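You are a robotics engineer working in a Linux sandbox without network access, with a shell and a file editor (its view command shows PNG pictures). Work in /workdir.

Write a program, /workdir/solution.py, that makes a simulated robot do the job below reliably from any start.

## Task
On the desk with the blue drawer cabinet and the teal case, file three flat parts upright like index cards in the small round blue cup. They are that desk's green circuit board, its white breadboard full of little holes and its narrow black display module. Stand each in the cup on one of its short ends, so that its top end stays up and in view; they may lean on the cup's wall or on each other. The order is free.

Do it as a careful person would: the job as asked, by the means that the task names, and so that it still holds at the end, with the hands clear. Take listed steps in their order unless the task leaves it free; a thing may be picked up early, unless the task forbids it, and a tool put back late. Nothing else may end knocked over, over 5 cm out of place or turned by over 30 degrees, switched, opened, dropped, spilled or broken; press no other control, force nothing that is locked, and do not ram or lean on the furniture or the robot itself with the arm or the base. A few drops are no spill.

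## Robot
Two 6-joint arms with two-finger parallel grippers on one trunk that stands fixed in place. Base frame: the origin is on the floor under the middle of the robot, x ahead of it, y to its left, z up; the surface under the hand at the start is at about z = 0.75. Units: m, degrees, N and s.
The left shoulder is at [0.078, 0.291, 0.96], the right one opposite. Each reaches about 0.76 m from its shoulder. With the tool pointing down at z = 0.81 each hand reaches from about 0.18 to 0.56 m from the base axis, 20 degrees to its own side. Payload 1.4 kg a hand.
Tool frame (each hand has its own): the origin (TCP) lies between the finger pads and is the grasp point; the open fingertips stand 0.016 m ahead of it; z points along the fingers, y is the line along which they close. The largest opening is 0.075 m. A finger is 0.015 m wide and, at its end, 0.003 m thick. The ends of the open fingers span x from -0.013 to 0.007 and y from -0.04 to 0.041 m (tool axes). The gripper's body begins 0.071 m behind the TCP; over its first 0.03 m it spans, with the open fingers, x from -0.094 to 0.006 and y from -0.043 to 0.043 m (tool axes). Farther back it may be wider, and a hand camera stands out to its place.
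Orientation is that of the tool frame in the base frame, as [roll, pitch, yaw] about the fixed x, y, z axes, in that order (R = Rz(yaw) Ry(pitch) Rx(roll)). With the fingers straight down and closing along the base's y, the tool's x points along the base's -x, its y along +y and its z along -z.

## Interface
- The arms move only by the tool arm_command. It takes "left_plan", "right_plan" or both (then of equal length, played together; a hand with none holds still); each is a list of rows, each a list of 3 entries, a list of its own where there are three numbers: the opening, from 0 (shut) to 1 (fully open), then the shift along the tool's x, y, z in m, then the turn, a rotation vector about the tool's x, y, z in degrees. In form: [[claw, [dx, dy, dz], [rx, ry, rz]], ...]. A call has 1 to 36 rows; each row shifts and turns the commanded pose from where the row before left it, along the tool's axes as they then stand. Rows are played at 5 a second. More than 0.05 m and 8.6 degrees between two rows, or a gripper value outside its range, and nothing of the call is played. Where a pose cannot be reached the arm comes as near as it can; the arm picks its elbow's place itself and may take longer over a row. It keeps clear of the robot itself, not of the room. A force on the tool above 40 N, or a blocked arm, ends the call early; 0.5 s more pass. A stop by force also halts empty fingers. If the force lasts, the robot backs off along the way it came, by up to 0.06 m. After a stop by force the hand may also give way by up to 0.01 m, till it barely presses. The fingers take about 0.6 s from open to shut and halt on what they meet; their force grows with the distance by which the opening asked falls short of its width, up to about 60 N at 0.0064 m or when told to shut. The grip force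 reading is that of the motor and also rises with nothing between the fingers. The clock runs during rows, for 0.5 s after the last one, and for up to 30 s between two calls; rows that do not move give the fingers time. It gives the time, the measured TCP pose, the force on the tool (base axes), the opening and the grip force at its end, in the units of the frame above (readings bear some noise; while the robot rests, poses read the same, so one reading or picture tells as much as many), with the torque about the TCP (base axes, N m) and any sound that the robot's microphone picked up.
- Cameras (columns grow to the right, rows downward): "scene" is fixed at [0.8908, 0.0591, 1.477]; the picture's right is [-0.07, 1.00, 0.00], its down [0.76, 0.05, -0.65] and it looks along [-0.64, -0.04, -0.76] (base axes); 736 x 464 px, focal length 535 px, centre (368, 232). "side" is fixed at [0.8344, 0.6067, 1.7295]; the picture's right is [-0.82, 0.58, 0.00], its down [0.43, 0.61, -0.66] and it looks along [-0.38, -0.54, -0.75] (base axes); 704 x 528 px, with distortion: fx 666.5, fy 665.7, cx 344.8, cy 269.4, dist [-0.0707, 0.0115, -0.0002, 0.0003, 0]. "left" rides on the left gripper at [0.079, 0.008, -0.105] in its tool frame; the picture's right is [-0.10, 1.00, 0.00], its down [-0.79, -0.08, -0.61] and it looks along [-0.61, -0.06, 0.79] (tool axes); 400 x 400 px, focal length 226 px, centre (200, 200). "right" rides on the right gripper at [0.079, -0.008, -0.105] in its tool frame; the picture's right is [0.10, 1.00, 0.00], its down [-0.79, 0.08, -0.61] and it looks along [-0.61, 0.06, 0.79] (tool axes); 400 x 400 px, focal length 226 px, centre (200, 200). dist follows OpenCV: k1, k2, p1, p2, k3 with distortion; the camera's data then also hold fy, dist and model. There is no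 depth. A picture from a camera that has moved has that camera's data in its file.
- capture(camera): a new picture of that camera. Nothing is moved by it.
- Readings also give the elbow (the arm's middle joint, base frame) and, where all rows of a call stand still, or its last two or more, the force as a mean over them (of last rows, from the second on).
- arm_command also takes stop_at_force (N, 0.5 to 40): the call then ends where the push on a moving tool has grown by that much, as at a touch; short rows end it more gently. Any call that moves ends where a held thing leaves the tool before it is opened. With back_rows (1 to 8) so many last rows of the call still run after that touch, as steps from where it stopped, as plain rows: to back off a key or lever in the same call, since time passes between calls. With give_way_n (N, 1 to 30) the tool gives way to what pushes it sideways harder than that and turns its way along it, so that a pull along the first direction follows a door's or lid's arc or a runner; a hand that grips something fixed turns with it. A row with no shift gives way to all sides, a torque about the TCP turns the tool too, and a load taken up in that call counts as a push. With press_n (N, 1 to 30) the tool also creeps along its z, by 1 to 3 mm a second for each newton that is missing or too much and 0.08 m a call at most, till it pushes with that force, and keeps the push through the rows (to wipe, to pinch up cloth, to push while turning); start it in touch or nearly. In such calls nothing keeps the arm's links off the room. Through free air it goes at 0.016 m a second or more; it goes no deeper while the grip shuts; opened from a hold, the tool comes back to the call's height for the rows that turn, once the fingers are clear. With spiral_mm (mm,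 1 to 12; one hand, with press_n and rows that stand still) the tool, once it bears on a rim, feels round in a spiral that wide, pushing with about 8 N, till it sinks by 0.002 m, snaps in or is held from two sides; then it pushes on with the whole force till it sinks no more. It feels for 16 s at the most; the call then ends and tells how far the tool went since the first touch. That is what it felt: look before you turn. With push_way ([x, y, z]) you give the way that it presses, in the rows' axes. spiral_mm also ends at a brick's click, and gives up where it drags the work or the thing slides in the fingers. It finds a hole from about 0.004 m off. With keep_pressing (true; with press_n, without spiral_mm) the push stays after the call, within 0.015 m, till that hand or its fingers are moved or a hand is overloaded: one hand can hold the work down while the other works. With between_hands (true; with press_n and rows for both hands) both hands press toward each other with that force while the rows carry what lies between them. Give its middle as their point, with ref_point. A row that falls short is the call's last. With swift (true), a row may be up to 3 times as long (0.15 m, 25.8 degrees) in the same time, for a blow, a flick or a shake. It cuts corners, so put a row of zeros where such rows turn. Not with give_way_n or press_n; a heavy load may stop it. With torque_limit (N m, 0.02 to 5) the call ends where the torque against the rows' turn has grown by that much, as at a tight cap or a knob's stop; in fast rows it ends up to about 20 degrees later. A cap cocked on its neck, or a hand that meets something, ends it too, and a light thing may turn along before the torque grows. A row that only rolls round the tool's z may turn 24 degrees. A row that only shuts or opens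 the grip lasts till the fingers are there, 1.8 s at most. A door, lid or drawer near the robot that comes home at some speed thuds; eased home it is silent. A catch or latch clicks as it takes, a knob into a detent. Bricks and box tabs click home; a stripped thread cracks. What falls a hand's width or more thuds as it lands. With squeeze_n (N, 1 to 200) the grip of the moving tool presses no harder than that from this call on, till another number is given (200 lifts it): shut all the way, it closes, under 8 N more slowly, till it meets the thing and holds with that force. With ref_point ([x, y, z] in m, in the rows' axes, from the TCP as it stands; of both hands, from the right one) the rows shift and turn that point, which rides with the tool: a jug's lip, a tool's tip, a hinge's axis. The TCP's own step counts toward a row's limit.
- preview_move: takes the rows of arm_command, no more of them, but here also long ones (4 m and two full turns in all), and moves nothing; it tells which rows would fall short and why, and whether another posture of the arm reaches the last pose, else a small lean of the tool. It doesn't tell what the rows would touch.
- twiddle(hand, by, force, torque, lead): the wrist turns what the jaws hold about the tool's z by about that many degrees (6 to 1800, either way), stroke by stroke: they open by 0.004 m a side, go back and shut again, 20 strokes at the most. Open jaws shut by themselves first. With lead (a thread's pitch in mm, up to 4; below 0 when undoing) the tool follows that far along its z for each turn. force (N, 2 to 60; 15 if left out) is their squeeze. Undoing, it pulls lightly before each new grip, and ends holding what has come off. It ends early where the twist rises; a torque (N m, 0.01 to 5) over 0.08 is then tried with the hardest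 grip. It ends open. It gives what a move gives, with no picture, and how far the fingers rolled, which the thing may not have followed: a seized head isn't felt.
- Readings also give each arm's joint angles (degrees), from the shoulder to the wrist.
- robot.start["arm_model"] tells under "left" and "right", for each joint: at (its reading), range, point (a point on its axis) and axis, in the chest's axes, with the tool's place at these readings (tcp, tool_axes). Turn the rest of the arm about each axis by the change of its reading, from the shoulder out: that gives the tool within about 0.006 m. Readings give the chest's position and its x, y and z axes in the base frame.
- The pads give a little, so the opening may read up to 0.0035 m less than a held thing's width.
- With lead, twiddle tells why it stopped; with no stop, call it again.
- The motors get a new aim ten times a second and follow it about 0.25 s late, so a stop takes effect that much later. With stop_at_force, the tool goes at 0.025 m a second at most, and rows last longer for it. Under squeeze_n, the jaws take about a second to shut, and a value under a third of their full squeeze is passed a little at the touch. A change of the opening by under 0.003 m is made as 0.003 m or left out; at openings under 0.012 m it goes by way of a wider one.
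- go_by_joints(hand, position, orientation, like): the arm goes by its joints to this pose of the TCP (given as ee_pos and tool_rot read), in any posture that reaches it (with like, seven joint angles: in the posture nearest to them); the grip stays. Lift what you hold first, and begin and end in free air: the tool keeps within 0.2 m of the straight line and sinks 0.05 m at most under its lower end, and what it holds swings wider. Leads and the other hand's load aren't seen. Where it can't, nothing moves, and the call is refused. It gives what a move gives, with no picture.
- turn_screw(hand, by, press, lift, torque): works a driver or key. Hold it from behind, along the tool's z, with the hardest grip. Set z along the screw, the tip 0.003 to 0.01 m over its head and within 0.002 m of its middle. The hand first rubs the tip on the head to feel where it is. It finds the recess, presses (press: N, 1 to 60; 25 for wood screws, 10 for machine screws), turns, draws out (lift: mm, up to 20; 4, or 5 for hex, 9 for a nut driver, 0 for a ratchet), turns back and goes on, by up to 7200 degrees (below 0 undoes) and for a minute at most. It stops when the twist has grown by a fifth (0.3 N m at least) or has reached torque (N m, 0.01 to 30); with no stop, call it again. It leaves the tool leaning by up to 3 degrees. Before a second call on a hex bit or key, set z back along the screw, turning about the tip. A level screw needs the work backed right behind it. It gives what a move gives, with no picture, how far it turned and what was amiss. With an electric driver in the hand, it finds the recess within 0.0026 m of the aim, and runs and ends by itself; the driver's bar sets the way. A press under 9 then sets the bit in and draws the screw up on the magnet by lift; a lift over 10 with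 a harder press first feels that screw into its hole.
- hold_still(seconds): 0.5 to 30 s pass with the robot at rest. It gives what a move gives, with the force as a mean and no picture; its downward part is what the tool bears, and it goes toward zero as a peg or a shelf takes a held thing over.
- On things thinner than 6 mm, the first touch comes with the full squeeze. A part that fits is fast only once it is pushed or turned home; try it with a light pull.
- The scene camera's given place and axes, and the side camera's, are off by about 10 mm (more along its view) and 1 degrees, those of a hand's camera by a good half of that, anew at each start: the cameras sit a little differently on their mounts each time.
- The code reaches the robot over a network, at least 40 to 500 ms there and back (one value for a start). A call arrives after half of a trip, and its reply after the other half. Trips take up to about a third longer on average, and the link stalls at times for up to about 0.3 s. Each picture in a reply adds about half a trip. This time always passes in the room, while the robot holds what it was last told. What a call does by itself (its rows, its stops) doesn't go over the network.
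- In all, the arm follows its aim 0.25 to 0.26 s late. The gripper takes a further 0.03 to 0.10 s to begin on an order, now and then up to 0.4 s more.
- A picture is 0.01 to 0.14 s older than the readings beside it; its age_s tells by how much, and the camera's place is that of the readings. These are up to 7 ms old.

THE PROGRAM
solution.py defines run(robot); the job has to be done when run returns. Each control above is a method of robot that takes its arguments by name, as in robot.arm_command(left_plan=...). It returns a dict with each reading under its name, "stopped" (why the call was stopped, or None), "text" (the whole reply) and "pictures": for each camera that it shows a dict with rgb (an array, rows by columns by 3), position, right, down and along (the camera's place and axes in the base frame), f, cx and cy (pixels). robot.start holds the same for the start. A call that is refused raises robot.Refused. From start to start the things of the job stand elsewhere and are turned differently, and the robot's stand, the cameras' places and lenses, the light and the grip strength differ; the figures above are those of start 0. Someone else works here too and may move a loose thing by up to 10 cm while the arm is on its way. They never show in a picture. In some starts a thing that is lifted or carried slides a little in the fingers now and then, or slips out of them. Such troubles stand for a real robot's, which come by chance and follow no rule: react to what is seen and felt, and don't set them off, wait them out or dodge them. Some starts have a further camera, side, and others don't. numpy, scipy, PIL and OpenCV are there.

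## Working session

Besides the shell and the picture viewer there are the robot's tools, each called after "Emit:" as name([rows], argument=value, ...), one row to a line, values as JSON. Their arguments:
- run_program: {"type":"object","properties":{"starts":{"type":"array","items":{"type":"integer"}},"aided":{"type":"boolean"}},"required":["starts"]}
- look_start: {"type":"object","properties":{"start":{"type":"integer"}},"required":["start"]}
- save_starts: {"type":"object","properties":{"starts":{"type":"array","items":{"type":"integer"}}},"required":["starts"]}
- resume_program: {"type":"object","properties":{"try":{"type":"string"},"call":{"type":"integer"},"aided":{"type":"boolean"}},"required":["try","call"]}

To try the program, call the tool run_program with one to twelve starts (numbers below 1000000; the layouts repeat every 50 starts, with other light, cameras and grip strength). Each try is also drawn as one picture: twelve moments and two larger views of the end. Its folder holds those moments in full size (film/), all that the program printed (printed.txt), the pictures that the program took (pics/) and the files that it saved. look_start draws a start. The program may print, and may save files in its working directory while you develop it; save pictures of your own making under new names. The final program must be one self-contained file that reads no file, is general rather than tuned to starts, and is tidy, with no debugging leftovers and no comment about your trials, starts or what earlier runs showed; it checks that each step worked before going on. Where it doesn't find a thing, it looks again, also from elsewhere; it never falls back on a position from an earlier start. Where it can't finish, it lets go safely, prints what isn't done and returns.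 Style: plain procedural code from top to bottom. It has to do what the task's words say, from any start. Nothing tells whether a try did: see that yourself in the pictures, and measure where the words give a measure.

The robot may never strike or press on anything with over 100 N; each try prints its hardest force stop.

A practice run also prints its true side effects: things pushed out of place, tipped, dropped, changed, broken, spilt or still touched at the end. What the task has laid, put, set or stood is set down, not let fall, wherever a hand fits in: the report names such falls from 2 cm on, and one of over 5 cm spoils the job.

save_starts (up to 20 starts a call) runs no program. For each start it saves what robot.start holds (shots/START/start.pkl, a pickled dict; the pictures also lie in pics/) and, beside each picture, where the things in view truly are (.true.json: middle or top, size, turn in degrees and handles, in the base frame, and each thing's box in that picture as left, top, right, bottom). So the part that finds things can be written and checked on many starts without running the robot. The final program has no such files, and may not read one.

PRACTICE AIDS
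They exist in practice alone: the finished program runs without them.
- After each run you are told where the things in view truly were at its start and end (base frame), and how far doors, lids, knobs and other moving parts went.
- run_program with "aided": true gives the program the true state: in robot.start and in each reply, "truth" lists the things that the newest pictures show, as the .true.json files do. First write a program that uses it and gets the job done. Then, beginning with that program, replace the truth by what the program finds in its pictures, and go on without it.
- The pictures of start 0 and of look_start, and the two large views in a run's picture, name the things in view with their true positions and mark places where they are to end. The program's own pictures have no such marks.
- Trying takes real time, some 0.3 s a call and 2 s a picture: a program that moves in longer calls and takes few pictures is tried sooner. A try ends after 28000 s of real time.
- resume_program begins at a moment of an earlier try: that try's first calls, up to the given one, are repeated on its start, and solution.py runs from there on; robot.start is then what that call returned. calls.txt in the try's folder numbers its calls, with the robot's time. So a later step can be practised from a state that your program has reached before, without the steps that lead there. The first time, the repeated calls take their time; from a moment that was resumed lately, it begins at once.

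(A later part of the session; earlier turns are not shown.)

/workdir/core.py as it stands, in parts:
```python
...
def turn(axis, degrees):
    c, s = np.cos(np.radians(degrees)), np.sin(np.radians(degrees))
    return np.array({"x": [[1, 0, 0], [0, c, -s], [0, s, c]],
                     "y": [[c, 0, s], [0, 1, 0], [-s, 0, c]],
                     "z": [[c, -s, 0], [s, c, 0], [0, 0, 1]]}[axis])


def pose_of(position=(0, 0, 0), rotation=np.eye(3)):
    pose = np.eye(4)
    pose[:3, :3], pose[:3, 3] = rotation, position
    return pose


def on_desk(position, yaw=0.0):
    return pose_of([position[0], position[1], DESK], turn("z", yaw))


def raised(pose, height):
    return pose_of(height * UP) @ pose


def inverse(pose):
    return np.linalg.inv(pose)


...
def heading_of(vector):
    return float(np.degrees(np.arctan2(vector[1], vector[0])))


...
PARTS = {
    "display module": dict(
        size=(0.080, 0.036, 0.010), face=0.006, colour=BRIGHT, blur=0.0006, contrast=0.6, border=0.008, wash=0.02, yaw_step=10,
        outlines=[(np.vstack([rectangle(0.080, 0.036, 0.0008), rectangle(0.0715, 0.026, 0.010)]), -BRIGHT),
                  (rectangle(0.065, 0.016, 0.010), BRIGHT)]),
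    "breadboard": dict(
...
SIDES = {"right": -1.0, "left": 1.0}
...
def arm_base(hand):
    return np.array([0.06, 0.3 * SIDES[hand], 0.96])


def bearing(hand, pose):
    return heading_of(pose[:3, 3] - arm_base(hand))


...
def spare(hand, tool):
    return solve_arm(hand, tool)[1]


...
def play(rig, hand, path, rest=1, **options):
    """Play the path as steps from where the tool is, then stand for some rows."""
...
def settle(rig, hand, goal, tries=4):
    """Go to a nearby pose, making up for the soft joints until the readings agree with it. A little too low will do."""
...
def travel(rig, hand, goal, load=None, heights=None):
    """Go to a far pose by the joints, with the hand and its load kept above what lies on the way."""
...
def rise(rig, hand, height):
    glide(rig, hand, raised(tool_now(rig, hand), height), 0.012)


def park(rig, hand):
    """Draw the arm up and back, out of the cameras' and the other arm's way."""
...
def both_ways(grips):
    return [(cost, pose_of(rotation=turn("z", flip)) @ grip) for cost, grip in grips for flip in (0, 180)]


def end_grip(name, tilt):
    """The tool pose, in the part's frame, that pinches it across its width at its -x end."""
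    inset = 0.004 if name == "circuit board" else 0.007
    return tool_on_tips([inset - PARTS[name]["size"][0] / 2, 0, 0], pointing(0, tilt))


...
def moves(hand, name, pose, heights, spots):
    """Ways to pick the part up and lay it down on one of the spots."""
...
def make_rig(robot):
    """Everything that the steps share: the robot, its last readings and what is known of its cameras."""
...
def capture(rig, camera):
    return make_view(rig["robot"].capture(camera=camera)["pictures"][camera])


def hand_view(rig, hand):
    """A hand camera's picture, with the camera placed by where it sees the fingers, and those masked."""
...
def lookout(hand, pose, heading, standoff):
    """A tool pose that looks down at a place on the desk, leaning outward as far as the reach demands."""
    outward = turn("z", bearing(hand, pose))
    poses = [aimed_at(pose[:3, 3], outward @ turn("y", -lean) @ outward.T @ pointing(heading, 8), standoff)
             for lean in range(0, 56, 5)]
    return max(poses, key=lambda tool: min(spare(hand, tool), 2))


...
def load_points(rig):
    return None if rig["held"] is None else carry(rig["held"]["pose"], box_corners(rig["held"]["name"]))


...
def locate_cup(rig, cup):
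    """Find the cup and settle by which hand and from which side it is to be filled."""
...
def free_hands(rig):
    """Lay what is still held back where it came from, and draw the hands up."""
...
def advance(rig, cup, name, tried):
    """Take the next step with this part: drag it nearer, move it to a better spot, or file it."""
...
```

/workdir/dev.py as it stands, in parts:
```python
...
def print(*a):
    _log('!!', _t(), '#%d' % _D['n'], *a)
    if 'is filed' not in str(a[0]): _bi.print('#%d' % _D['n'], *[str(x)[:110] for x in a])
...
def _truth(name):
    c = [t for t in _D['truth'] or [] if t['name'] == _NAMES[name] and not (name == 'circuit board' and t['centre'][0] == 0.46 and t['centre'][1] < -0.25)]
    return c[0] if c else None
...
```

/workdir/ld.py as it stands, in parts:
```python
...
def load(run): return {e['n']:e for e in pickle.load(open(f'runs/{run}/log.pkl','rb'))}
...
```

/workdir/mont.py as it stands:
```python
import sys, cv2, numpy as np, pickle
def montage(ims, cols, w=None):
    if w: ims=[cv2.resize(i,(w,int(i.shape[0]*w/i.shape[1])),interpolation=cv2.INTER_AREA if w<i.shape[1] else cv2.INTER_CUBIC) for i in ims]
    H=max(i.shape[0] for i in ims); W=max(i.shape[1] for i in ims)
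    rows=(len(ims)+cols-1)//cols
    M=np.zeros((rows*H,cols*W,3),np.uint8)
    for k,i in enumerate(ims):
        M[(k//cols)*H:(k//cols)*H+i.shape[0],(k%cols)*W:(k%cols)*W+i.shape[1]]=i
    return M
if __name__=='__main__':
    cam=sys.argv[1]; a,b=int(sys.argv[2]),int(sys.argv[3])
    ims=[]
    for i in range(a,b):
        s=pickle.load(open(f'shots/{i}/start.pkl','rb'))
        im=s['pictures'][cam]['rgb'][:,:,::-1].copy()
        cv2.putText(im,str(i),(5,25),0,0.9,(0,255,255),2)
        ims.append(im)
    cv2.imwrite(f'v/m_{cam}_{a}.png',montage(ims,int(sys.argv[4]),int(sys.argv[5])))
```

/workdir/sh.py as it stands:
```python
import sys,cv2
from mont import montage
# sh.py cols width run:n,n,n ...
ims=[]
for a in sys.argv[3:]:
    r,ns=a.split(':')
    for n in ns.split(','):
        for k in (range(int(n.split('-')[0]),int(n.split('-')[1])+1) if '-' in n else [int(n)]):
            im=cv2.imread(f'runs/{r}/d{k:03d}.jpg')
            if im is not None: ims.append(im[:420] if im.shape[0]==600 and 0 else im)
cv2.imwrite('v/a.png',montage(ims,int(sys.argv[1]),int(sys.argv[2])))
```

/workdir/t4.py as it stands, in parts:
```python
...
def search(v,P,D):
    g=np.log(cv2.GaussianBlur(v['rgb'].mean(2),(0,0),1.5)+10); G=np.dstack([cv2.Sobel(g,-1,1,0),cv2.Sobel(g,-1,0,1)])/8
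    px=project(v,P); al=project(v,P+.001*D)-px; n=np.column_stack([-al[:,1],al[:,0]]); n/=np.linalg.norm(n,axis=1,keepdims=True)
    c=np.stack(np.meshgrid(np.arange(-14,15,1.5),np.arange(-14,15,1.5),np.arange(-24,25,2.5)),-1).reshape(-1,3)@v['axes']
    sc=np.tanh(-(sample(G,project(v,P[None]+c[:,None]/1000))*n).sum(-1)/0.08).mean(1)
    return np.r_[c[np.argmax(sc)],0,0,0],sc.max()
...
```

Emit:
run_program(starts=[34,1,0,12], aided=true)

```text
start 34: the program ran to its end; ended at 648 s after 352 calls; force stops 0; side effects: none; picture: runs/011_start34/film.png
truly, at the start (base frame, m): breadboard middle [0.691, -0.192, 0.754], turned 146.0 degrees; spare cup top [0.694, -0.004, 0.754], turned -44.0 degrees; controller board middle [0.535, 0.082, 0.755], turned -127.0 degrees; display module middle [0.657, -0.099, 0.755], turned -169.0 degrees; controller board middle [0.51, -0.384, 0.755], turned 170.0 degrees; quadcopter propeller middle [0.575, 0.325, 1.052], turned to 0.0 degrees (shut 0.0, open 360.0); screwdriver middle [0.456, -0.467, 0.761], turned 164.0 degrees; servo middle [0.448, -0.542, 0.764], turned 176.0 degrees; sorting cup middle [0.694, -0.004, 0.78], turned -44.0 degrees; wire reel middle [0.519, -0.565, 0.768], turned 166.0 degrees
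truly, at the end (base frame, m): breadboard middle [0.705, 0.001, 0.796], turned -156.0 degrees; spare cup top [0.694, -0.004, 0.754], turned -44.0 degrees; controller board middle [0.695, -0.004, 0.789], turned -156.0 degrees; display module middle [0.713, 0.006, 0.794], turned -156.0 degrees; quadcopter propeller middle [0.575, 0.325, 1.052], turned to 0.0 degrees (shut 0.0, open 360.0)
truly, parts that move: quadcopter propeller turns from 0 (shut) to 360 (open) degrees: 0 at the start, 0 to 0 on the way, 0 at the end
#2 display module: things lie elsewhere than on the map
#62 circuit board: the right arm was stopped: stopped in row 4 (right hand): the held thing left the tool; the com
#76 t 648  d:m d:f b:d b:m b:f c:m c:f c:f cpu 48 {'right': 0.74, 'left': 0.64}

start 1: the program ran to its end; ended at 782 s after 380 calls; force stops 0; side effects: none; picture: runs/011_start1/film.png
truly, at the start (base frame, m): breadboard middle [0.625, -0.246, 0.754], turned 155.0 degrees; controller board middle [0.536, -0.144, 0.755], turned -162.0 degrees; display module middle [0.721, 0.083, 0.755], turned 38.0 degrees; sorting cup middle [0.486, 0.1, 0.78], turned 172.0 degrees; quadcopter propeller middle [0.318, 0.424, 1.052], turned to 0.0 degrees (shut 0.0, open 360.0); stepper motor middle [0.591, 0.226, 0.779], turned -124.0 degrees; drone motor middle [0.693, 0.181, 0.767], turned -127.0 degrees; drone motor middle [0.731, 0.221, 0.767], turned -138.0 degrees; black office chair seat middle [0.319, -0.86, 0.638], turned to 0.0 degrees (shut 0.0, open 360.0)
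truly, at the end (base frame, m): breadboard middle [0.499, 0.111, 0.796], turned 43.0 degrees; spare cup top [0.49, 0.102, 0.754], turned 173.0 degrees; controller board middle [0.49, 0.102, 0.789], turned 44.0 degrees; display module middle [0.506, 0.117, 0.794], turned 43.0 degrees; quadcopter propeller middle [0.318, 0.424, 1.052], turned to 0.0 degrees (shut 0.0, open 360.0); quadcopter propeller middle [0.028, 0.559, 1.052], turned to 0.0 degrees (shut 0.0, open 360.0); battery pack middle [0.259, 0.628, 1.048], turned -115.0 degrees; quadcopter middle [0.24, 0.636, 0.898], turned -115.0 degrees
truly, parts that move: quadcopter propeller turns from 0 (shut) to 360 (open) degrees: 0 at the start, 0 to 0 on the way, 0 at the end; black office chair seat turns from 0 (shut) to 360 (open) degrees: 0 at the start, 0 to 0 on the way, 0 at the end; quadcopter propeller turns from 0 (shut) to 360 (open) degrees: 0 at the start, 0 to 0 on the way, 0 at the end; quadcopter propeller turns from 0 (shut) to 360 (open) degrees: 0 at the start, 0 to 0 on the way, 0 at the end
#2 display module: things lie elsewhere than on the map
#7 display module: it is out of reach
#10 display module: it is out of reach
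#47 breadboard: things lie elsewhere than on the map
#85 t 781  d:dL d:dL d:dL d:m d:f b:m b:f b:f c:m c:f cpu 62 {'right': 0.76, 'left': 0.72}

start 0: the program ran to its end; ended at 1777 s after 766 calls; force stops 0; side effects: none; picture: runs/011_start0/film.png
truly, at the start (base frame, m): breadboard middle [0.348, -0.161, 0.754], turned -42.0 degrees; spare cup top [0.55, 0.162, 0.754], turned -6.0 degrees; controller board middle [0.475, 0.031, 0.755], turned 172.0 degrees; display module middle [0.576, 0.048, 0.755], turned -173.0 degrees; controller board middle [0.46, -0.334, 0.755], turned 170.0 degrees; quadcopter propeller middle [0.525, 0.375, 1.052], turned to 0.0 degrees (shut 0.0, open 360.0); screwdriver middle [0.406, -0.417, 0.761], turned 164.0 degrees; robot wheel middle [0.645, -0.081, 0.762], turned -156.0 degrees; sorting cup middle [0.55, 0.162, 0.78], turned -6.0 degrees; servo middle [0.398, -0.492, 0.764], turned 176.0 degrees; wire reel middle [0.469, -0.515, 0.768], turned 166.0 degrees; stepper motor middle [0.636, 0.195, 0.779], turned -169.0 degrees; robot wheel middle [0.739, -0.081, 0.762], turned 173.0 degrees; drone motor middle [0.676, 0.09, 0.767], turned -172.0 degrees
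truly, at the end (base frame, m): breadboard middle [0.573, 0.182, 0.796], turned -136.0 degrees; spare cup top [0.564, 0.173, 0.754], turned -8.0 degrees; controller board middle [0.563, 0.175, 0.789], turned 44.0 degrees; display module middle [0.58, 0.188, 0.794], turned -136.0 degrees; quadcopter propeller middle [0.525, 0.375, 1.052], turned to 0.0 degrees (shut 0.0, open 360.0)
truly, parts that move: quadcopter propeller turns from 0 (shut) to 360 (open) degrees: 0 at the start, 0 to 0 on the way, 0 at the end; quadcopter propeller turns from 0 (shut) to 360 (open) degrees: 0 at the start, 0 to 0 on the way, 0 at the end; quadcopter propeller turns from 0 (shut) to 360 (open) degrees: 0 at the start, 0 to 0 on the way, 0 at the end
#2 display module: things lie elsewhere than on the map
#7 display module: it is no longer where it was
#26 display module: the right arm was stopped: stopped in row 4 (right hand): the held thing left the tool; the co
#33 display module: the right arm was stopped: stopped in row 5 (right hand): the held thing left the tool; the co
#40 display module: the right arm was stopped: stopped in row 11 (right hand): the held thing left the tool; the c
#54 display module: the fingers didn't come down beside it
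#68 display module: the fingers didn't come down beside it
#82 display module: the fingers didn't come down beside it
#96 display module: the fingers didn't come down beside it
#110 display module: it is no longer where it was
#135 display module: the fingers didn't come down beside it
#149 display module: the fingers didn't come down beside it
#194 circuit board: the right arm was stopped: stopped in row 4 (right hand): the held thing left the tool; the com
#207 The display module is NOT filed.
#207 t 1776  d:m d:d d:m d:f d:f d:f d:f d:f d:f d:f d:m d:d d:f d:f d:f b:f c:m c:f c:f cpu 322 {'right': 0.73, 'left': 0.72}

start 12: the program ran to its end; ended at 571 s after 292 calls; force stops 0; side effects: none; picture: runs/011_start12/film.png
truly, at the start (base frame, m): breadboard middle [0.525, -0.189, 0.754], turned 167.0 degrees; spare cup top [0.672, 0.127, 0.754], turned -17.0 degrees; controller board middle [0.624, 0.025, 0.755], turned -162.0 degrees; display module middle [0.637, -0.112, 0.755], turned -101.0 degrees; servo middle [0.448, -0.542, 0.764], turned 176.0 degrees; screwdriver middle [0.456, -0.467, 0.761], turned 164.0 degrees; controller board middle [0.51, -0.384, 0.755], turned 170.0 degrees; wire reel middle [0.519, -0.565, 0.768], turned 166.0 degrees; quadcopter propeller middle [0.575, 0.325, 1.052], turned to 0.0 degrees (shut 0.0, open 360.0); ball bearing middle [0.537, -0.766, 0.826], turned -128.0 degrees; ball bearing middle [0.519, -0.799, 0.826], turned -126.0 degrees
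truly, at the end (base frame, m): breadboard middle [0.685, 0.127, 0.796], turned 10.0 degrees; spare cup top [0.672, 0.127, 0.754], turned -17.0 degrees; controller board middle [0.672, 0.125, 0.789], turned 10.0 degrees; display module middle [0.694, 0.13, 0.794], turned 10.0 degrees; quadcopter propeller middle [0.575, 0.325, 1.052], turned to 0.0 degrees (shut 0.0, open 360.0)
truly, parts that move: quadcopter propeller turns from 0 (shut) to 360 (open) degrees: 0 at the start, 0 to 0 on the way, 0 at the end; quadcopter propeller turns from 0 (shut) to 360 (open) degrees: 0 at the start, 0 to 0 on the way, 0 at the end; quadcopter propeller turns from 0 (shut) to 360 (open) degrees: 0 at the start, 0 to 0 on the way, 0 at the end
#10 display module: it is out of reach
#65 t 570  d:d d:fL d:m d:fL b:m b:fL c:d c:fL cpu 44 {'right': 0.75, 'left': 0.72}
```

```bash
cd /workdir; grep -vE " find |hold change| track |fingers 0" runs/011_start0/log.txt | cut -c1-170 | sed -n 5,62p; python3 sh.py 5 360 011_start0:40-42,49,50,51,53,54,55,56
```

```text
[ 30.7] survey #3 cup scene [552. 171.] 1 
filing right [10, 5] 0
[ 43.8]    #4 cup [551.2 170.4 759. ] axis [-1.8  0.4] sup 0.95 TRUE [0.55, 0.162, 0.78] yaw -6.0 tilt 0
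[ 53.5] survey #5 display module scene [579.  58.] 8 TRUE [0.576, 0.048, 0.755] yaw -173.0 tilt 0
STEP move right 2.9 q [ 39.  68.  52.  26. -18. -25.] lean 38 to [385. -20.]
!! [ 73.8] #7 display module: it is no longer where it was
[ 88.6] survey #8 display module scene [643.  -9.] 10 TRUE [0.637, -0.019, 0.755] yaw -171.0 tilt 0
STEP drag right 4.8 q [32. 67. 63. 10. -4. 86.] lean 40 to [593.  24.]
[126.0]    touch off [1.3 2.4 6.9] [ 0.7 -0.   0. ] F [1.5, 2.2, 3.0]
[145.9] survey #14 display module scene [581.  18.] 12 TRUE [0.578, 0.01, 0.755] yaw -169.0 tilt 0
STEP move right 2.4 q [ 34.  66.  57.  21. -13. -17.] lean 38 to [435. -70.]
[174.1]    touch off [ 0.6  0.7 -1. ] [-0.1 -0.2  0.3] F [-4.7, -3.8, 1.3]
[192.2]    touch off [ 1.   1.7 -6.5] [-0.3 -0.1  0. ] F [1.5, -0.4, 2.9]
[206.8] survey #20 display module scene [438. -72.] 151 TRUE [0.433, -0.077, 0.755] yaw 151.0 tilt 0
STEP file right 0.1 q [ 44.  43. 100.  35. -10. 107.] lean 10 to 
[230.0]    touch off [ 1.1 -0.8  1.1] [-0.   0.3  0.3] F [-2.0, -1.5, 5.3]
!! [234.9] #26 display module: the right arm was stopped: stopped in row 4 (right hand): the held thing left the tool; the commanded pose is now the measured one
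[245.1]    #27 cup [553.8 168.6 759.1] axis [-1.7  0.1] sup 0.99 TRUE [0.55, 0.162, 0.78] yaw -6.0 tilt 0
[245.1] INCUP False
[254.7] survey #28 display module scene [430. -75.] 149 TRUE [0.429, -0.081, 0.755] yaw 149.0 tilt 0
STEP file right 0.1 q [ 21.  64.  57.  65.   8. -51.] lean 10 to 
[281.5]    touch off [0.9 0.  1. ] [-0.1 -0.1 -0. ] F [3.5, 0.5, 2.5]
!! [289.1] #33 display module: the right arm was stopped: stopped in row 5 (right hand): the held thing left the tool; the commanded pose is now the measured one
[295.9]    #34 cup [551.4 171.  758.8] axis [-1.8  0.2] sup 0.97 TRUE [0.55, 0.162, 0.78] yaw -6.0 tilt 0
[295.9] INCUP False
[305.5] survey #35 display module scene [464. -70.] 118 TRUE [0.46, -0.073, 0.755] yaw 118.0 tilt 0
STEP file right 0.1 q [ 17.  59.  69.  55.  10. -79.] lean 10 to 
[333.7]    touch off [-0.3  0.1  0.7] [-0.1  0.7  0.1] F [-3.7, -0.6, 4.1]
!! [341.4] #40 display module: the right arm was stopped: stopped in row 11 (right hand): the held thing left the tool; the commanded pose is now the measured one
[347.4]    #41 cup [551.5 171.1 758.9] axis [-1.7  0.2] sup 0.95 TRUE [0.55, 0.162, 0.78] yaw -6.0 tilt 0
[347.4] INCUP False display module TRUE [0.506, -0.069, 0.755] yaw 126.0 tilt 180
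[438.1] survey #50 display module right [514. -59.] 126 TRUE [0.506, -0.069, 0.755] yaw 126.0 tilt 180
STEP file right 0.9 q [ 40.  69.  49.  63. -10.  86.] lean 10 to 
[463.6]    touch off [ 0.9  0.6 -6.8] [0.5 0.2 0.3] F [-4.9, -3.7, 3.8]
!! [463.6] #54 display module: the fingers didn't come down beside it
[472.3]    #55 cup [551.1 171.  759.2] axis [-1.7  0.2] sup 0.99 TRUE [0.55, 0.162, 0.78] yaw -6.0 tilt 0
[472.3] INCUP False display module TRUE [0.506, -0.069, 0.755] yaw 126.0 tilt 180
[563.1] survey #64 display module right [509. -62.] 126 TRUE [0.506, -0.069, 0.755] yaw 126.0 tilt 180
STEP file right 0.3 q [ 40.  67.  53.  61. -10.  86.] lean 10 to 
[594.4]    touch off [-1.  -2.7 -6.9] [-0.5  0.2 -0. ] F [4.9, 4.1, 2.4]
!! [594.4] #68 display module: the fingers didn't come down beside it
[603.0]    #69 cup [551.1 171.  758.8] axis [-1.6  0.3] sup 0.95 TRUE [0.55, 0.162, 0.78] yaw -6.0 tilt 0
[603.0] INCUP False display module TRUE [0.506, -0.069, 0.755] yaw 126.0 tilt 180
[694.5] survey #78 display module right [507. -61.] 126 TRUE [0.506, -0.069, 0.755] yaw 126.0 tilt 180
STEP file right 0.1 q [ 40.  66.  54.  61. -10.  86.] lean 10 to 
[721.8]    touch off [ 1.4  1.1 -7.1] [ 0.4 -0.1  0. ] F [4.4, 4.4, 3.4]
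!! [721.8] #82 display module: the fingers didn't come down beside it
[730.5]    #83 cup [551.4 170.9 758.9] axis [-1.6  0.3] sup 0.97 TRUE [0.55, 0.162, 0.78] yaw -6.0 tilt 0
[730.5] INCUP False display module TRUE [0.506, -0.069, 0.755] yaw 126.0 tilt 180
[820.9] survey #92 display module right [507. -61.] 126 TRUE [0.506, -0.069, 0.755] yaw 126.0 tilt 180
STEP file right 0.2 q [ 40.  66.  53.  61. -10.  86.] lean 10 to 
[846.4]    touch off [ 0.2  0.6 -7.3] [0.1 0.1 0. ] F [-1.5, -0.7, 2.4]
!! [846.4] #96 display module: the fingers didn't come down beside it
[855.1]    #97 cup [551.3 170.7 758.9] axis [-1.6  0.3] sup 0.99 TRUE [0.55, 0.162, 0.78] yaw -6.0 tilt 0
[855.1] INCUP False display module TRUE [0.506, -0.069, 0.755] yaw 126.0 tilt 180
[946.3] survey #106 display module right [507. -61.] 126 TRUE [0.506, -0.069, 0.755] yaw 126.0 tilt 180
STEP move right 1.8 q [34. 65. 54. 61. -0. 92.] lean 0 to [435. -95.]
!! [969.3] #110 display module: it is no longer where it was
```

View /workdir/v/a.png

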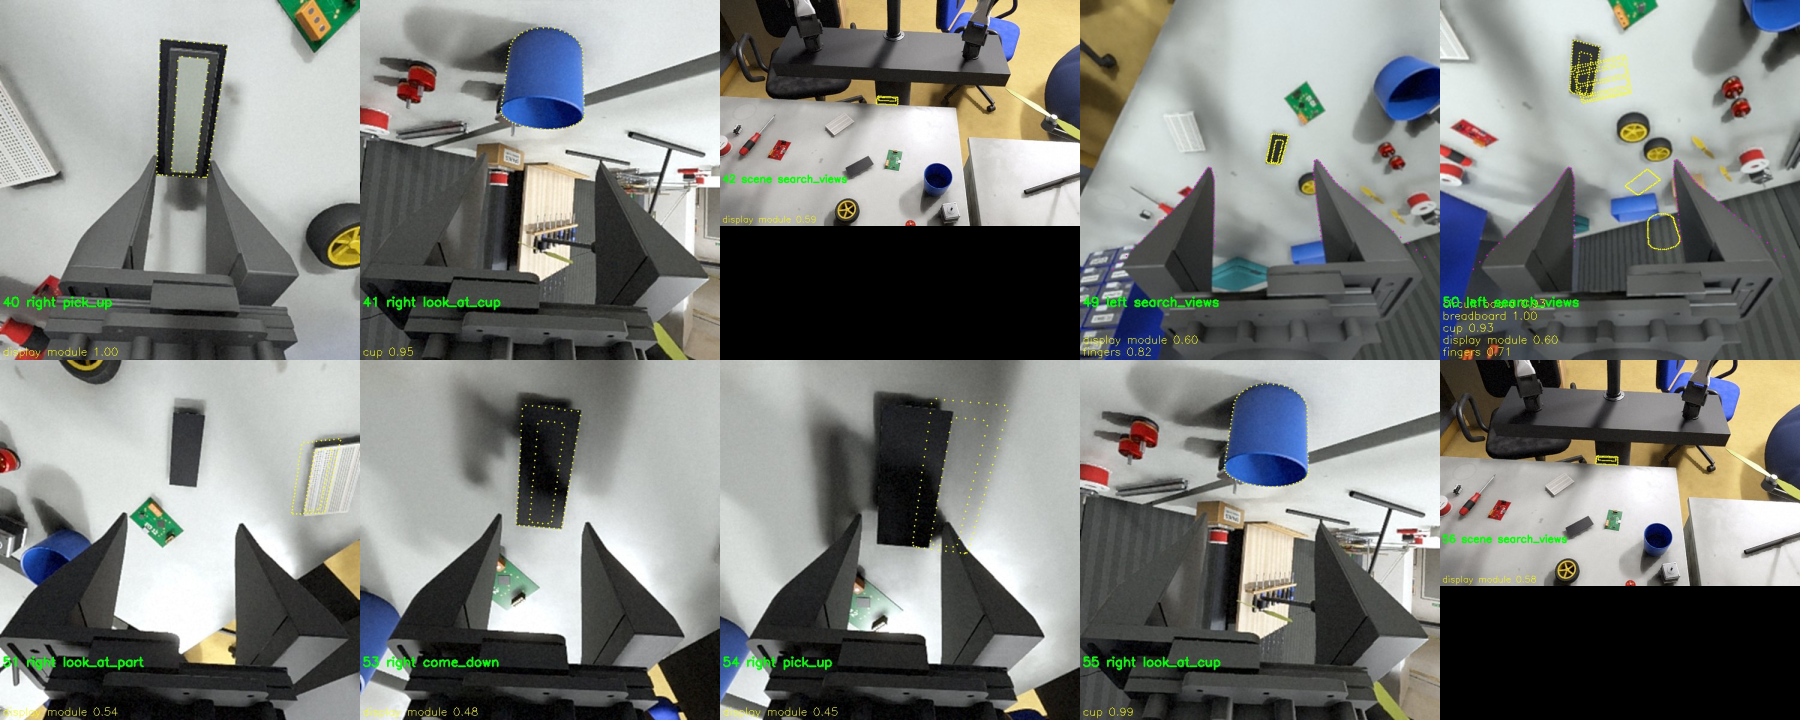

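```bash
cd /workdir; for r in 011_start0 011_start34 011_start1 011_start12 009_start10 009_start18; do echo "$r: $(grep -E "hold change|left the tool|^STEP" runs/$r/log.txt | python3 -c "
import sys,re
o=''
for l in sys.stdin:
    if l.startswith('STEP'): o+=' |'+l.split()[1][0]
    elif 'left the tool' in l: o+=' SLIP'+re.search(r'row (\d+)',l).group(1)
    else:
        v=[float(x) for x in re.findall(r'-?\d+\.\d*',l.split('hold change')[1])[:6]]; o+=' %.0f/%.0f'%(v[0],v[4])
print(o)")"; done; python3 - <<'E'
import pickle
for r in ('011_start0','011_start34'):
    M=pickle.load(open(f'/workdir/runs/{r}/moves.pkl','rb'))
    for i,m in enumerate(M):
        if m['stopped']: print(r,m['n'],m['rows'],'dt %.1f'%(m['t']-M[i-1]['t']),'from',M[i-1]['tool'][:3,3].round(3),'to',m['tool'][:3,3].round(3),'pitch',round(float(57.3*__import__('math').acos(-m['tool'][2,2]))),m['text'][:200].replace('\n',' '))
E
```

```text
011_start0:  |m |d |m -0/1 |f SLIP4 |f 1/-0 SLIP5 |f 1/-0 SLIP11 |f |f |f |f |m |d |f |f |f 1/0 -0/0 0/0 0/0 |f -0/-1 3/5 -0/0 -0/0 |m -1/0 |f SLIP4 |f 0/-1 -1/4 0/-0
011_start34:  |m 1/2 |f 1/-0 -0/0 0/-0 0/-0 |d |m 0/0 |f 1/0 0/-0 0/0 0/0 |m -0/0 |f SLIP4 |f 0/1 0/5 0/-0
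011_start1:  |d |d |d |m -1/3 |f 0/-0 -0/0 -0/0 0/-0 |m 1/-1 |f |f 0/-0 0/0 -0/0 |m -0/0 |f -1/-1 -0/-0 0/0
011_start12:  |d |f |m -0/-0 |f 0/-0 -0/1 0/-0 |m 1/-0 |f -4/1 0/-0 -0/0 |d |f 0/0 -0/1 0/-0
009_start10:  |m 0/0 0/-3 |f 0/-0 SLIP11 |m -0/-0 0/-0 |f 0/-1 -0/0 0/-0 |f -0/-0 0/-0 -0/0 |m -0/0 -0/-0 |f 0/1 SLIP8 |f 0/-0 -0/1 0/-0
009_start18:  |f 0/0 -0/0 -0/0 |f 0/0 0/-1 -0/1 |f -0/-0 -0/1 0/1
011_start0 26 4 dt 1.8 from [ 0.405 -0.058  0.769] to [ 0.404 -0.058  0.799] pitch 10 
011_start0 33 31 dt 3.0 from [ 0.46  -0.094  0.799] to [ 0.485 -0.063  0.832] pitch 11 
011_start0 40 32 dt 3.2 from [ 0.472 -0.099  0.794] to [ 0.513 -0.017  0.856] pitch 27 
011_start0 194 4 dt 2.6 from [ 0.388 -0.004  0.769] to [ 0.387 -0.007  0.795] pitch 9 
011_start34 62 4 dt 2.3 from [ 0.437 -0.106  0.768] to [ 0.432 -0.108  0.798] pitch 6 
```

```bash
cd /workdir; ls runs/011_start12/film | tail -5; python3 - <<'E'
import cv2,glob,numpy as np
from mont import montage
ims=[cv2.imread(f) for r in ('011_start12','011_start1') for f in sorted(glob.glob(f'runs/{r}/film/*'))[-2:]]
print([i.shape for i in ims]); cv2.imwrite('v/a.png',montage(ims,2,700))
E
```

```text
07_266s.png
08_320s.png
09_390s.png
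10_511s.png
11_571s.png
[(400, 640, 3), (400, 640, 3), (400, 640, 3), (400, 640, 3)]
```

```bash
cd /workdir; cat > x2.py <<'E'

def flip_all(rig):
    cup = dict(located=False, proof=0.6, filed={}); done = []
    def flip(rig, cup, heights):
        held = rig["held"]; name, hand = held["name"], held["hand"]
        if held["pose"][0, 0] < 0: held["pose"] = held["pose"] @ pose_of(rotation=turn("z", 180))
        home = held["home"] @ held["pose"]; way = bearing(hand, home); reach = np.linalg.norm((home[:3, 3] - arm_base(hand))[:2])
        foot = on_desk(home[:2, 3], way) @ pose_of([max(0.03, 0.47 - reach), 0, 0.05], turn("y", 90 - 14) @ turn("x", 180))
        tool = foot @ pose_of([-PARTS[name]["size"][0] / 2, 0, 0]) @ inverse(held["pose"])
        travel(rig, hand, raised(tool, 0.02), load_points(rig), heights); settle(rig, hand, tool, 2)
        rig["claw"][hand] = 1.0; play(rig, hand, [], rest=8); rig["held"] = None; rise(rig, hand, 0.06); done.append(name)
    g = globals(); old = g["file_part"]; g["file_part"] = flip
    for name in PARTS:
        tried = []
        for _ in range(6):
            try:
                free_hands(rig)
                if not cup["located"]: locate_cup(rig, cup); cup["tilts"] = [19]
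                advance(rig, cup, name, tried)
            except Setback as e: print(e)
            if name in done: break
    g["file_part"] = old
    for h in SIDES: park(rig, h)
def _run(robot):
    rig = make_rig(robot); flip_all(rig)
    for c in rig["fixed_cameras"]: capture(rig, c)
    T = {n: _truth(n) for n in PARTS}
    for n, t in T.items():
        if t is None: continue
        print(n, t["centre"], t["tilt"])
        p = on_desk(t["centre"], t["yaw"]); rig["claw"]["right"] = 1.0
        g = max([p @ grip for _, grip in both_ways([(0, end_grip(n, tl)) for tl in (14, 19, 30)])], key=lambda x: min(spare("right", raised(x, 0.05)), 5))
        try:
            travel(rig, "right", lookout("right", p, heading_of(g[:3, 0]), 0.28)); hand_view(rig, "right")
            travel(rig, "right", raised(g, 0.06)); hand_view(rig, "right"); settle(rig, "right", raised(g, 0.03), 2); hand_view(rig, "right")
        except Setback as e: print(e)
E
cat core.py dev.py x2.py > solution.py
```

```text
(no output)
```

Emit:
run_program(starts=[18,3], aided=true)

```text
start 18: the program ran to its end; ended at 312 s after 125 calls; force stops 0; side effects: none; picture: runs/012_start18/film.png
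truly, at the start (base frame, m): breadboard middle [0.316, -0.231, 0.754], turned -67.0 degrees; spare cup top [0.331, 0.182, 0.754], turned 40.0 degrees; controller board middle [0.288, -0.036, 0.755], turned 37.0 degrees; display module middle [0.397, -0.01, 0.755], turned -34.0 degrees; sorting cup middle [0.331, 0.182, 0.78], turned 40.0 degrees; robot wheel middle [0.511, -0.081, 0.762], turned -156.0 degrees; controller board middle [0.46, -0.334, 0.755], turned 170.0 degrees; stepper motor middle [0.501, 0.195, 0.779], turned -169.0 degrees; drone motor middle [0.542, 0.09, 0.767], turned -172.0 degrees; robot wheel middle [0.605, -0.081, 0.762], turned 173.0 degrees; quadcopter propeller middle [0.525, 0.375, 1.052], turned to 0.0 degrees (shut 0.0, open 360.0); screwdriver middle [0.406, -0.417, 0.761], turned 164.0 degrees; drone motor middle [0.597, 0.091, 0.767], turned 176.0 degrees; servo middle [0.398, -0.492, 0.764], turned 176.0 degrees
truly, at the end (base frame, m): breadboard middle [0.461, -0.094, 0.768], turned 108.0 degrees; spare cup top [0.331, 0.182, 0.754], turned 40.0 degrees; controller board middle [0.389, -0.017, 0.755], turned -53.0 degrees; display module middle [0.363, 0.071, 0.755], turned -13.0 degrees; robot wheel middle [0.511, -0.081, 0.762], turned -156.0 degrees; sorting cup middle [0.331, 0.182, 0.78], turned 40.0 degrees; drone motor middle [0.542, 0.09, 0.767], turned -172.0 degrees; stepper motor middle [0.501, 0.195, 0.779], turned -169.0 degrees; drone motor middle [0.597, 0.091, 0.767], turned 176.0 degrees; robot wheel middle [0.605, -0.081, 0.762], turned 173.0 degrees; propeller middle [0.687, -0.002, 0.753], turned -175.0 degrees; quadcopter propeller middle [0.525, 0.375, 1.052], turned to 0.0 degrees (shut 0.0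, open 360.0); controller board middle [0.46, -0.334, 0.755], turned 170.0 degrees; screwdriver middle [0.406, -0.417, 0.761], turned 164.0 degrees; wire reel middle [0.794, 0.076, 0.768], turned -163.0 degrees
truly, parts that move: quadcopter propeller turns from 0 (shut) to 360 (open) degrees: 0 at the start, 0 to 0 on the way, 0 at the end
#2 things lie elsewhere than on the map
#26 display module [0.363, 0.071, 0.755] 0
#29 breadboard [0.461, -0.094, 0.768] 32
#32 circuit board [0.389, -0.017, 0.755] 180
#35 t 311  d:f b:f c:f cpu 24 {'right': 0.77, 'left': 0.66}

start 3: the program ran to its end; ended at 643 s after 313 calls; force stops 0; side effects: board was dropped, not set down; picture: runs/012_start3/film.png
truly, at the start (base frame, m): breadboard middle [0.329, -0.33, 0.754], turned 134.0 degrees; spare cup top [0.5, -0.076, 0.754], turned -114.0 degrees; controller board middle [0.316, -0.051, 0.755], turned -108.0 degrees; display module middle [0.366, -0.18, 0.755], turned 115.0 degrees; controller board middle [0.46, -0.384, 0.755], turned 170.0 degrees; screwdriver middle [0.406, -0.467, 0.761], turned 164.0 degrees; servo middle [0.398, -0.542, 0.764], turned 176.0 degrees; wire reel middle [0.469, -0.565, 0.768], turned 166.0 degrees; sorting cup middle [0.5, -0.076, 0.78], turned -114.0 degrees; robot wheel middle [0.587, -0.25, 0.762], turned -156.0 degrees; stepper motor middle [0.578, 0.025, 0.779], turned -169.0 degrees; drone motor middle [0.618, -0.079, 0.767], turned -172.0 degrees; robot wheel middle [0.681, -0.25, 0.762], turned 173.0 degrees; quadcopter propeller middle [0.525, 0.325, 1.052], turned to 0.0 degrees (shut 0.0, open 360.0); servo middle [0.458, -0.807, 0.899], turned -119.0 degrees; drone motor middle [0.673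, -0.078, 0.767], turned 176.0 degrees
truly, at the end (base frame, m): breadboard middle [0.51, -0.389, 0.762], turned -135.0 degrees; spare cup top [0.5, -0.078, 0.754], turned -110.0 degrees; controller board middle [0.053, -0.186, 0.051], turned -59.0 degrees; display module middle [0.482, -0.103, 0.815], turned -163.0 degrees; controller board middle [0.459, -0.384, 0.755], turned 169.0 degrees; sorting cup middle [0.5, -0.078, 0.78], turned -110.0 degrees; quadcopter propeller middle [0.525, 0.325, 1.052], turned to 0.0 degrees (shut 0.0, open 360.0); screwdriver middle [0.406, -0.467, 0.761], turned 164.0 degrees; robot wheel middle [0.587, -0.25, 0.762], turned -156.0 degrees; servo middle [0.398, -0.542, 0.764], turned 176.0 degrees; drone motor middle [0.618, -0.079, 0.767], turned -172.0 degrees; stepper motor middle [0.578, 0.025, 0.779], turned -169.0 degrees; wire reel middle [0.469, -0.565, 0.768], turned 166.0 degrees; robot wheel middle [0.681, -0.25, 0.762], turned 173.0 degrees; drone motor middle [0.673, -0.078, 0.767], turned 176.0 degrees
truly, parts that move: quadcopter propeller turns from 0 (shut) to 360 (open) degrees: 0 at the start, 0 to 0 on the way, 0 at the end
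#8 it is out of reach
#28 the right arm was stopped: stopped in row 4 (right hand): the held thing left the tool; the commanded pose is 
#34 it is out of reach
#41 it is out of reach
#53 it is out of reach
#59 it is out of reach
#61 display module [0.482, -0.103, 0.815] 180
#62 it is out of reach
#62 breadboard [0.51, -0.389, 0.762] 171
#65 circuit board [0.225, -0.227, 1.106] 61
#68 t 643  d:f d:f b:f c:f c:f c:f c:m c:f c:f cpu 50 {'right': 0.72, 'left': 0.66}
```

```bash
cd /workdir; python3 sh.py 4 450 012_start18:26,30,32-35 012_start3:61,62,63,64,65,66; grep -E "STEP|!!|survey" runs/012_start3/log.txt | cut -c1-150 | head -40
```

```text
[ 16.1] survey #1 cup scene [513. -66.] -6 
[ 32.8] survey #3 display module scene [ 372. -169.] 115 TRUE [0.366, -0.18, 0.755] yaw 115.0 tilt 0
STEP file right 0.2 q [  2.  42. 106.  40.  17. -65.] lean 19 to 
!! [ 69.1] #8 it is out of reach
[102.6] survey #9 display module scene [ 372. -172.] 115 TRUE [0.364, -0.173, 0.755] yaw 114.0 tilt 0
STEP file right 0.2 q [ 44.  40. 110.  37. -18.  70.] lean 19 to 
[155.6] survey #15 breadboard scene [ 331. -318.] 134 TRUE [0.329, -0.33, 0.754] yaw 134.0 tilt 0
STEP file right 0.2 q [ 23.  15. 156.   2. -18. 112.] lean 19 to 
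[217.0] survey #22 circuit board scene [317. -52.] 73 TRUE [0.316, -0.051, 0.755] yaw -108.0 tilt 0
STEP file right 0.2 q [51. 65. 59. 73. -7. 20.] lean 19 to 
!! [250.0] #28 the right arm was stopped: stopped in row 4 (right hand): the held thing left the tool; the commanded pose is now the measured one
[265.3] survey #29 circuit board scene [312. -34.] 75 TRUE [0.315, -0.047, 0.755] yaw -105.0 tilt 0
STEP file right 0.3 q [54. 68. 53. 76. -7. 20.] lean 19 to 
!! [309.9] #34 it is out of reach
[347.8] survey #35 circuit board scene [310. -37.] 76 TRUE [0.313, -0.05, 0.755] yaw -105.0 tilt 0
STEP file right 0.3 q [54. 67. 56. 75. -7. 20.] lean 19 to 
!! [394.2] #41 it is out of reach
[430.7] survey #42 circuit board scene [310. -40.] 75 TRUE [0.313, -0.054, 0.755] yaw -105.0 tilt 0
STEP move right 2.0 q [50. 43. 96. 41.  0. 26.] lean 0 to [ 335. -145.]
[488.4] survey #48 circuit board scene [ 337. -141.] 93 TRUE [0.339, -0.154, 0.755] yaw -87.0 tilt 0
STEP file right 0.2 q [  6.  28. 132.  19.  19. -93.] lean 19 to 
!! [526.5] #53 it is out of reach
[560.3] survey #54 circuit board scene [ 348. -148.] 96 TRUE [0.34, -0.15, 0.755] yaw -84.0 tilt 0
STEP file right 0.2 q [ 45.  47.  96.  49. -15.  49.] lean 19 to 
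!! [596.0] #59 it is out of reach
!! [607.1] #61 display module [0.482, -0.103, 0.815] 180
!! [616.7] #62 it is out of reach
!! [616.7] #62 breadboard [0.51, -0.389, 0.762] 171
!! [628.3] #65 circuit board [0.225, -0.227, 1.106] 61
!! [643.1] #68 t 643  d:f d:f b:f c:f c:f c:f c:m c:f c:f cpu 50 {'right': 0.72, 'left': 0.66}
```

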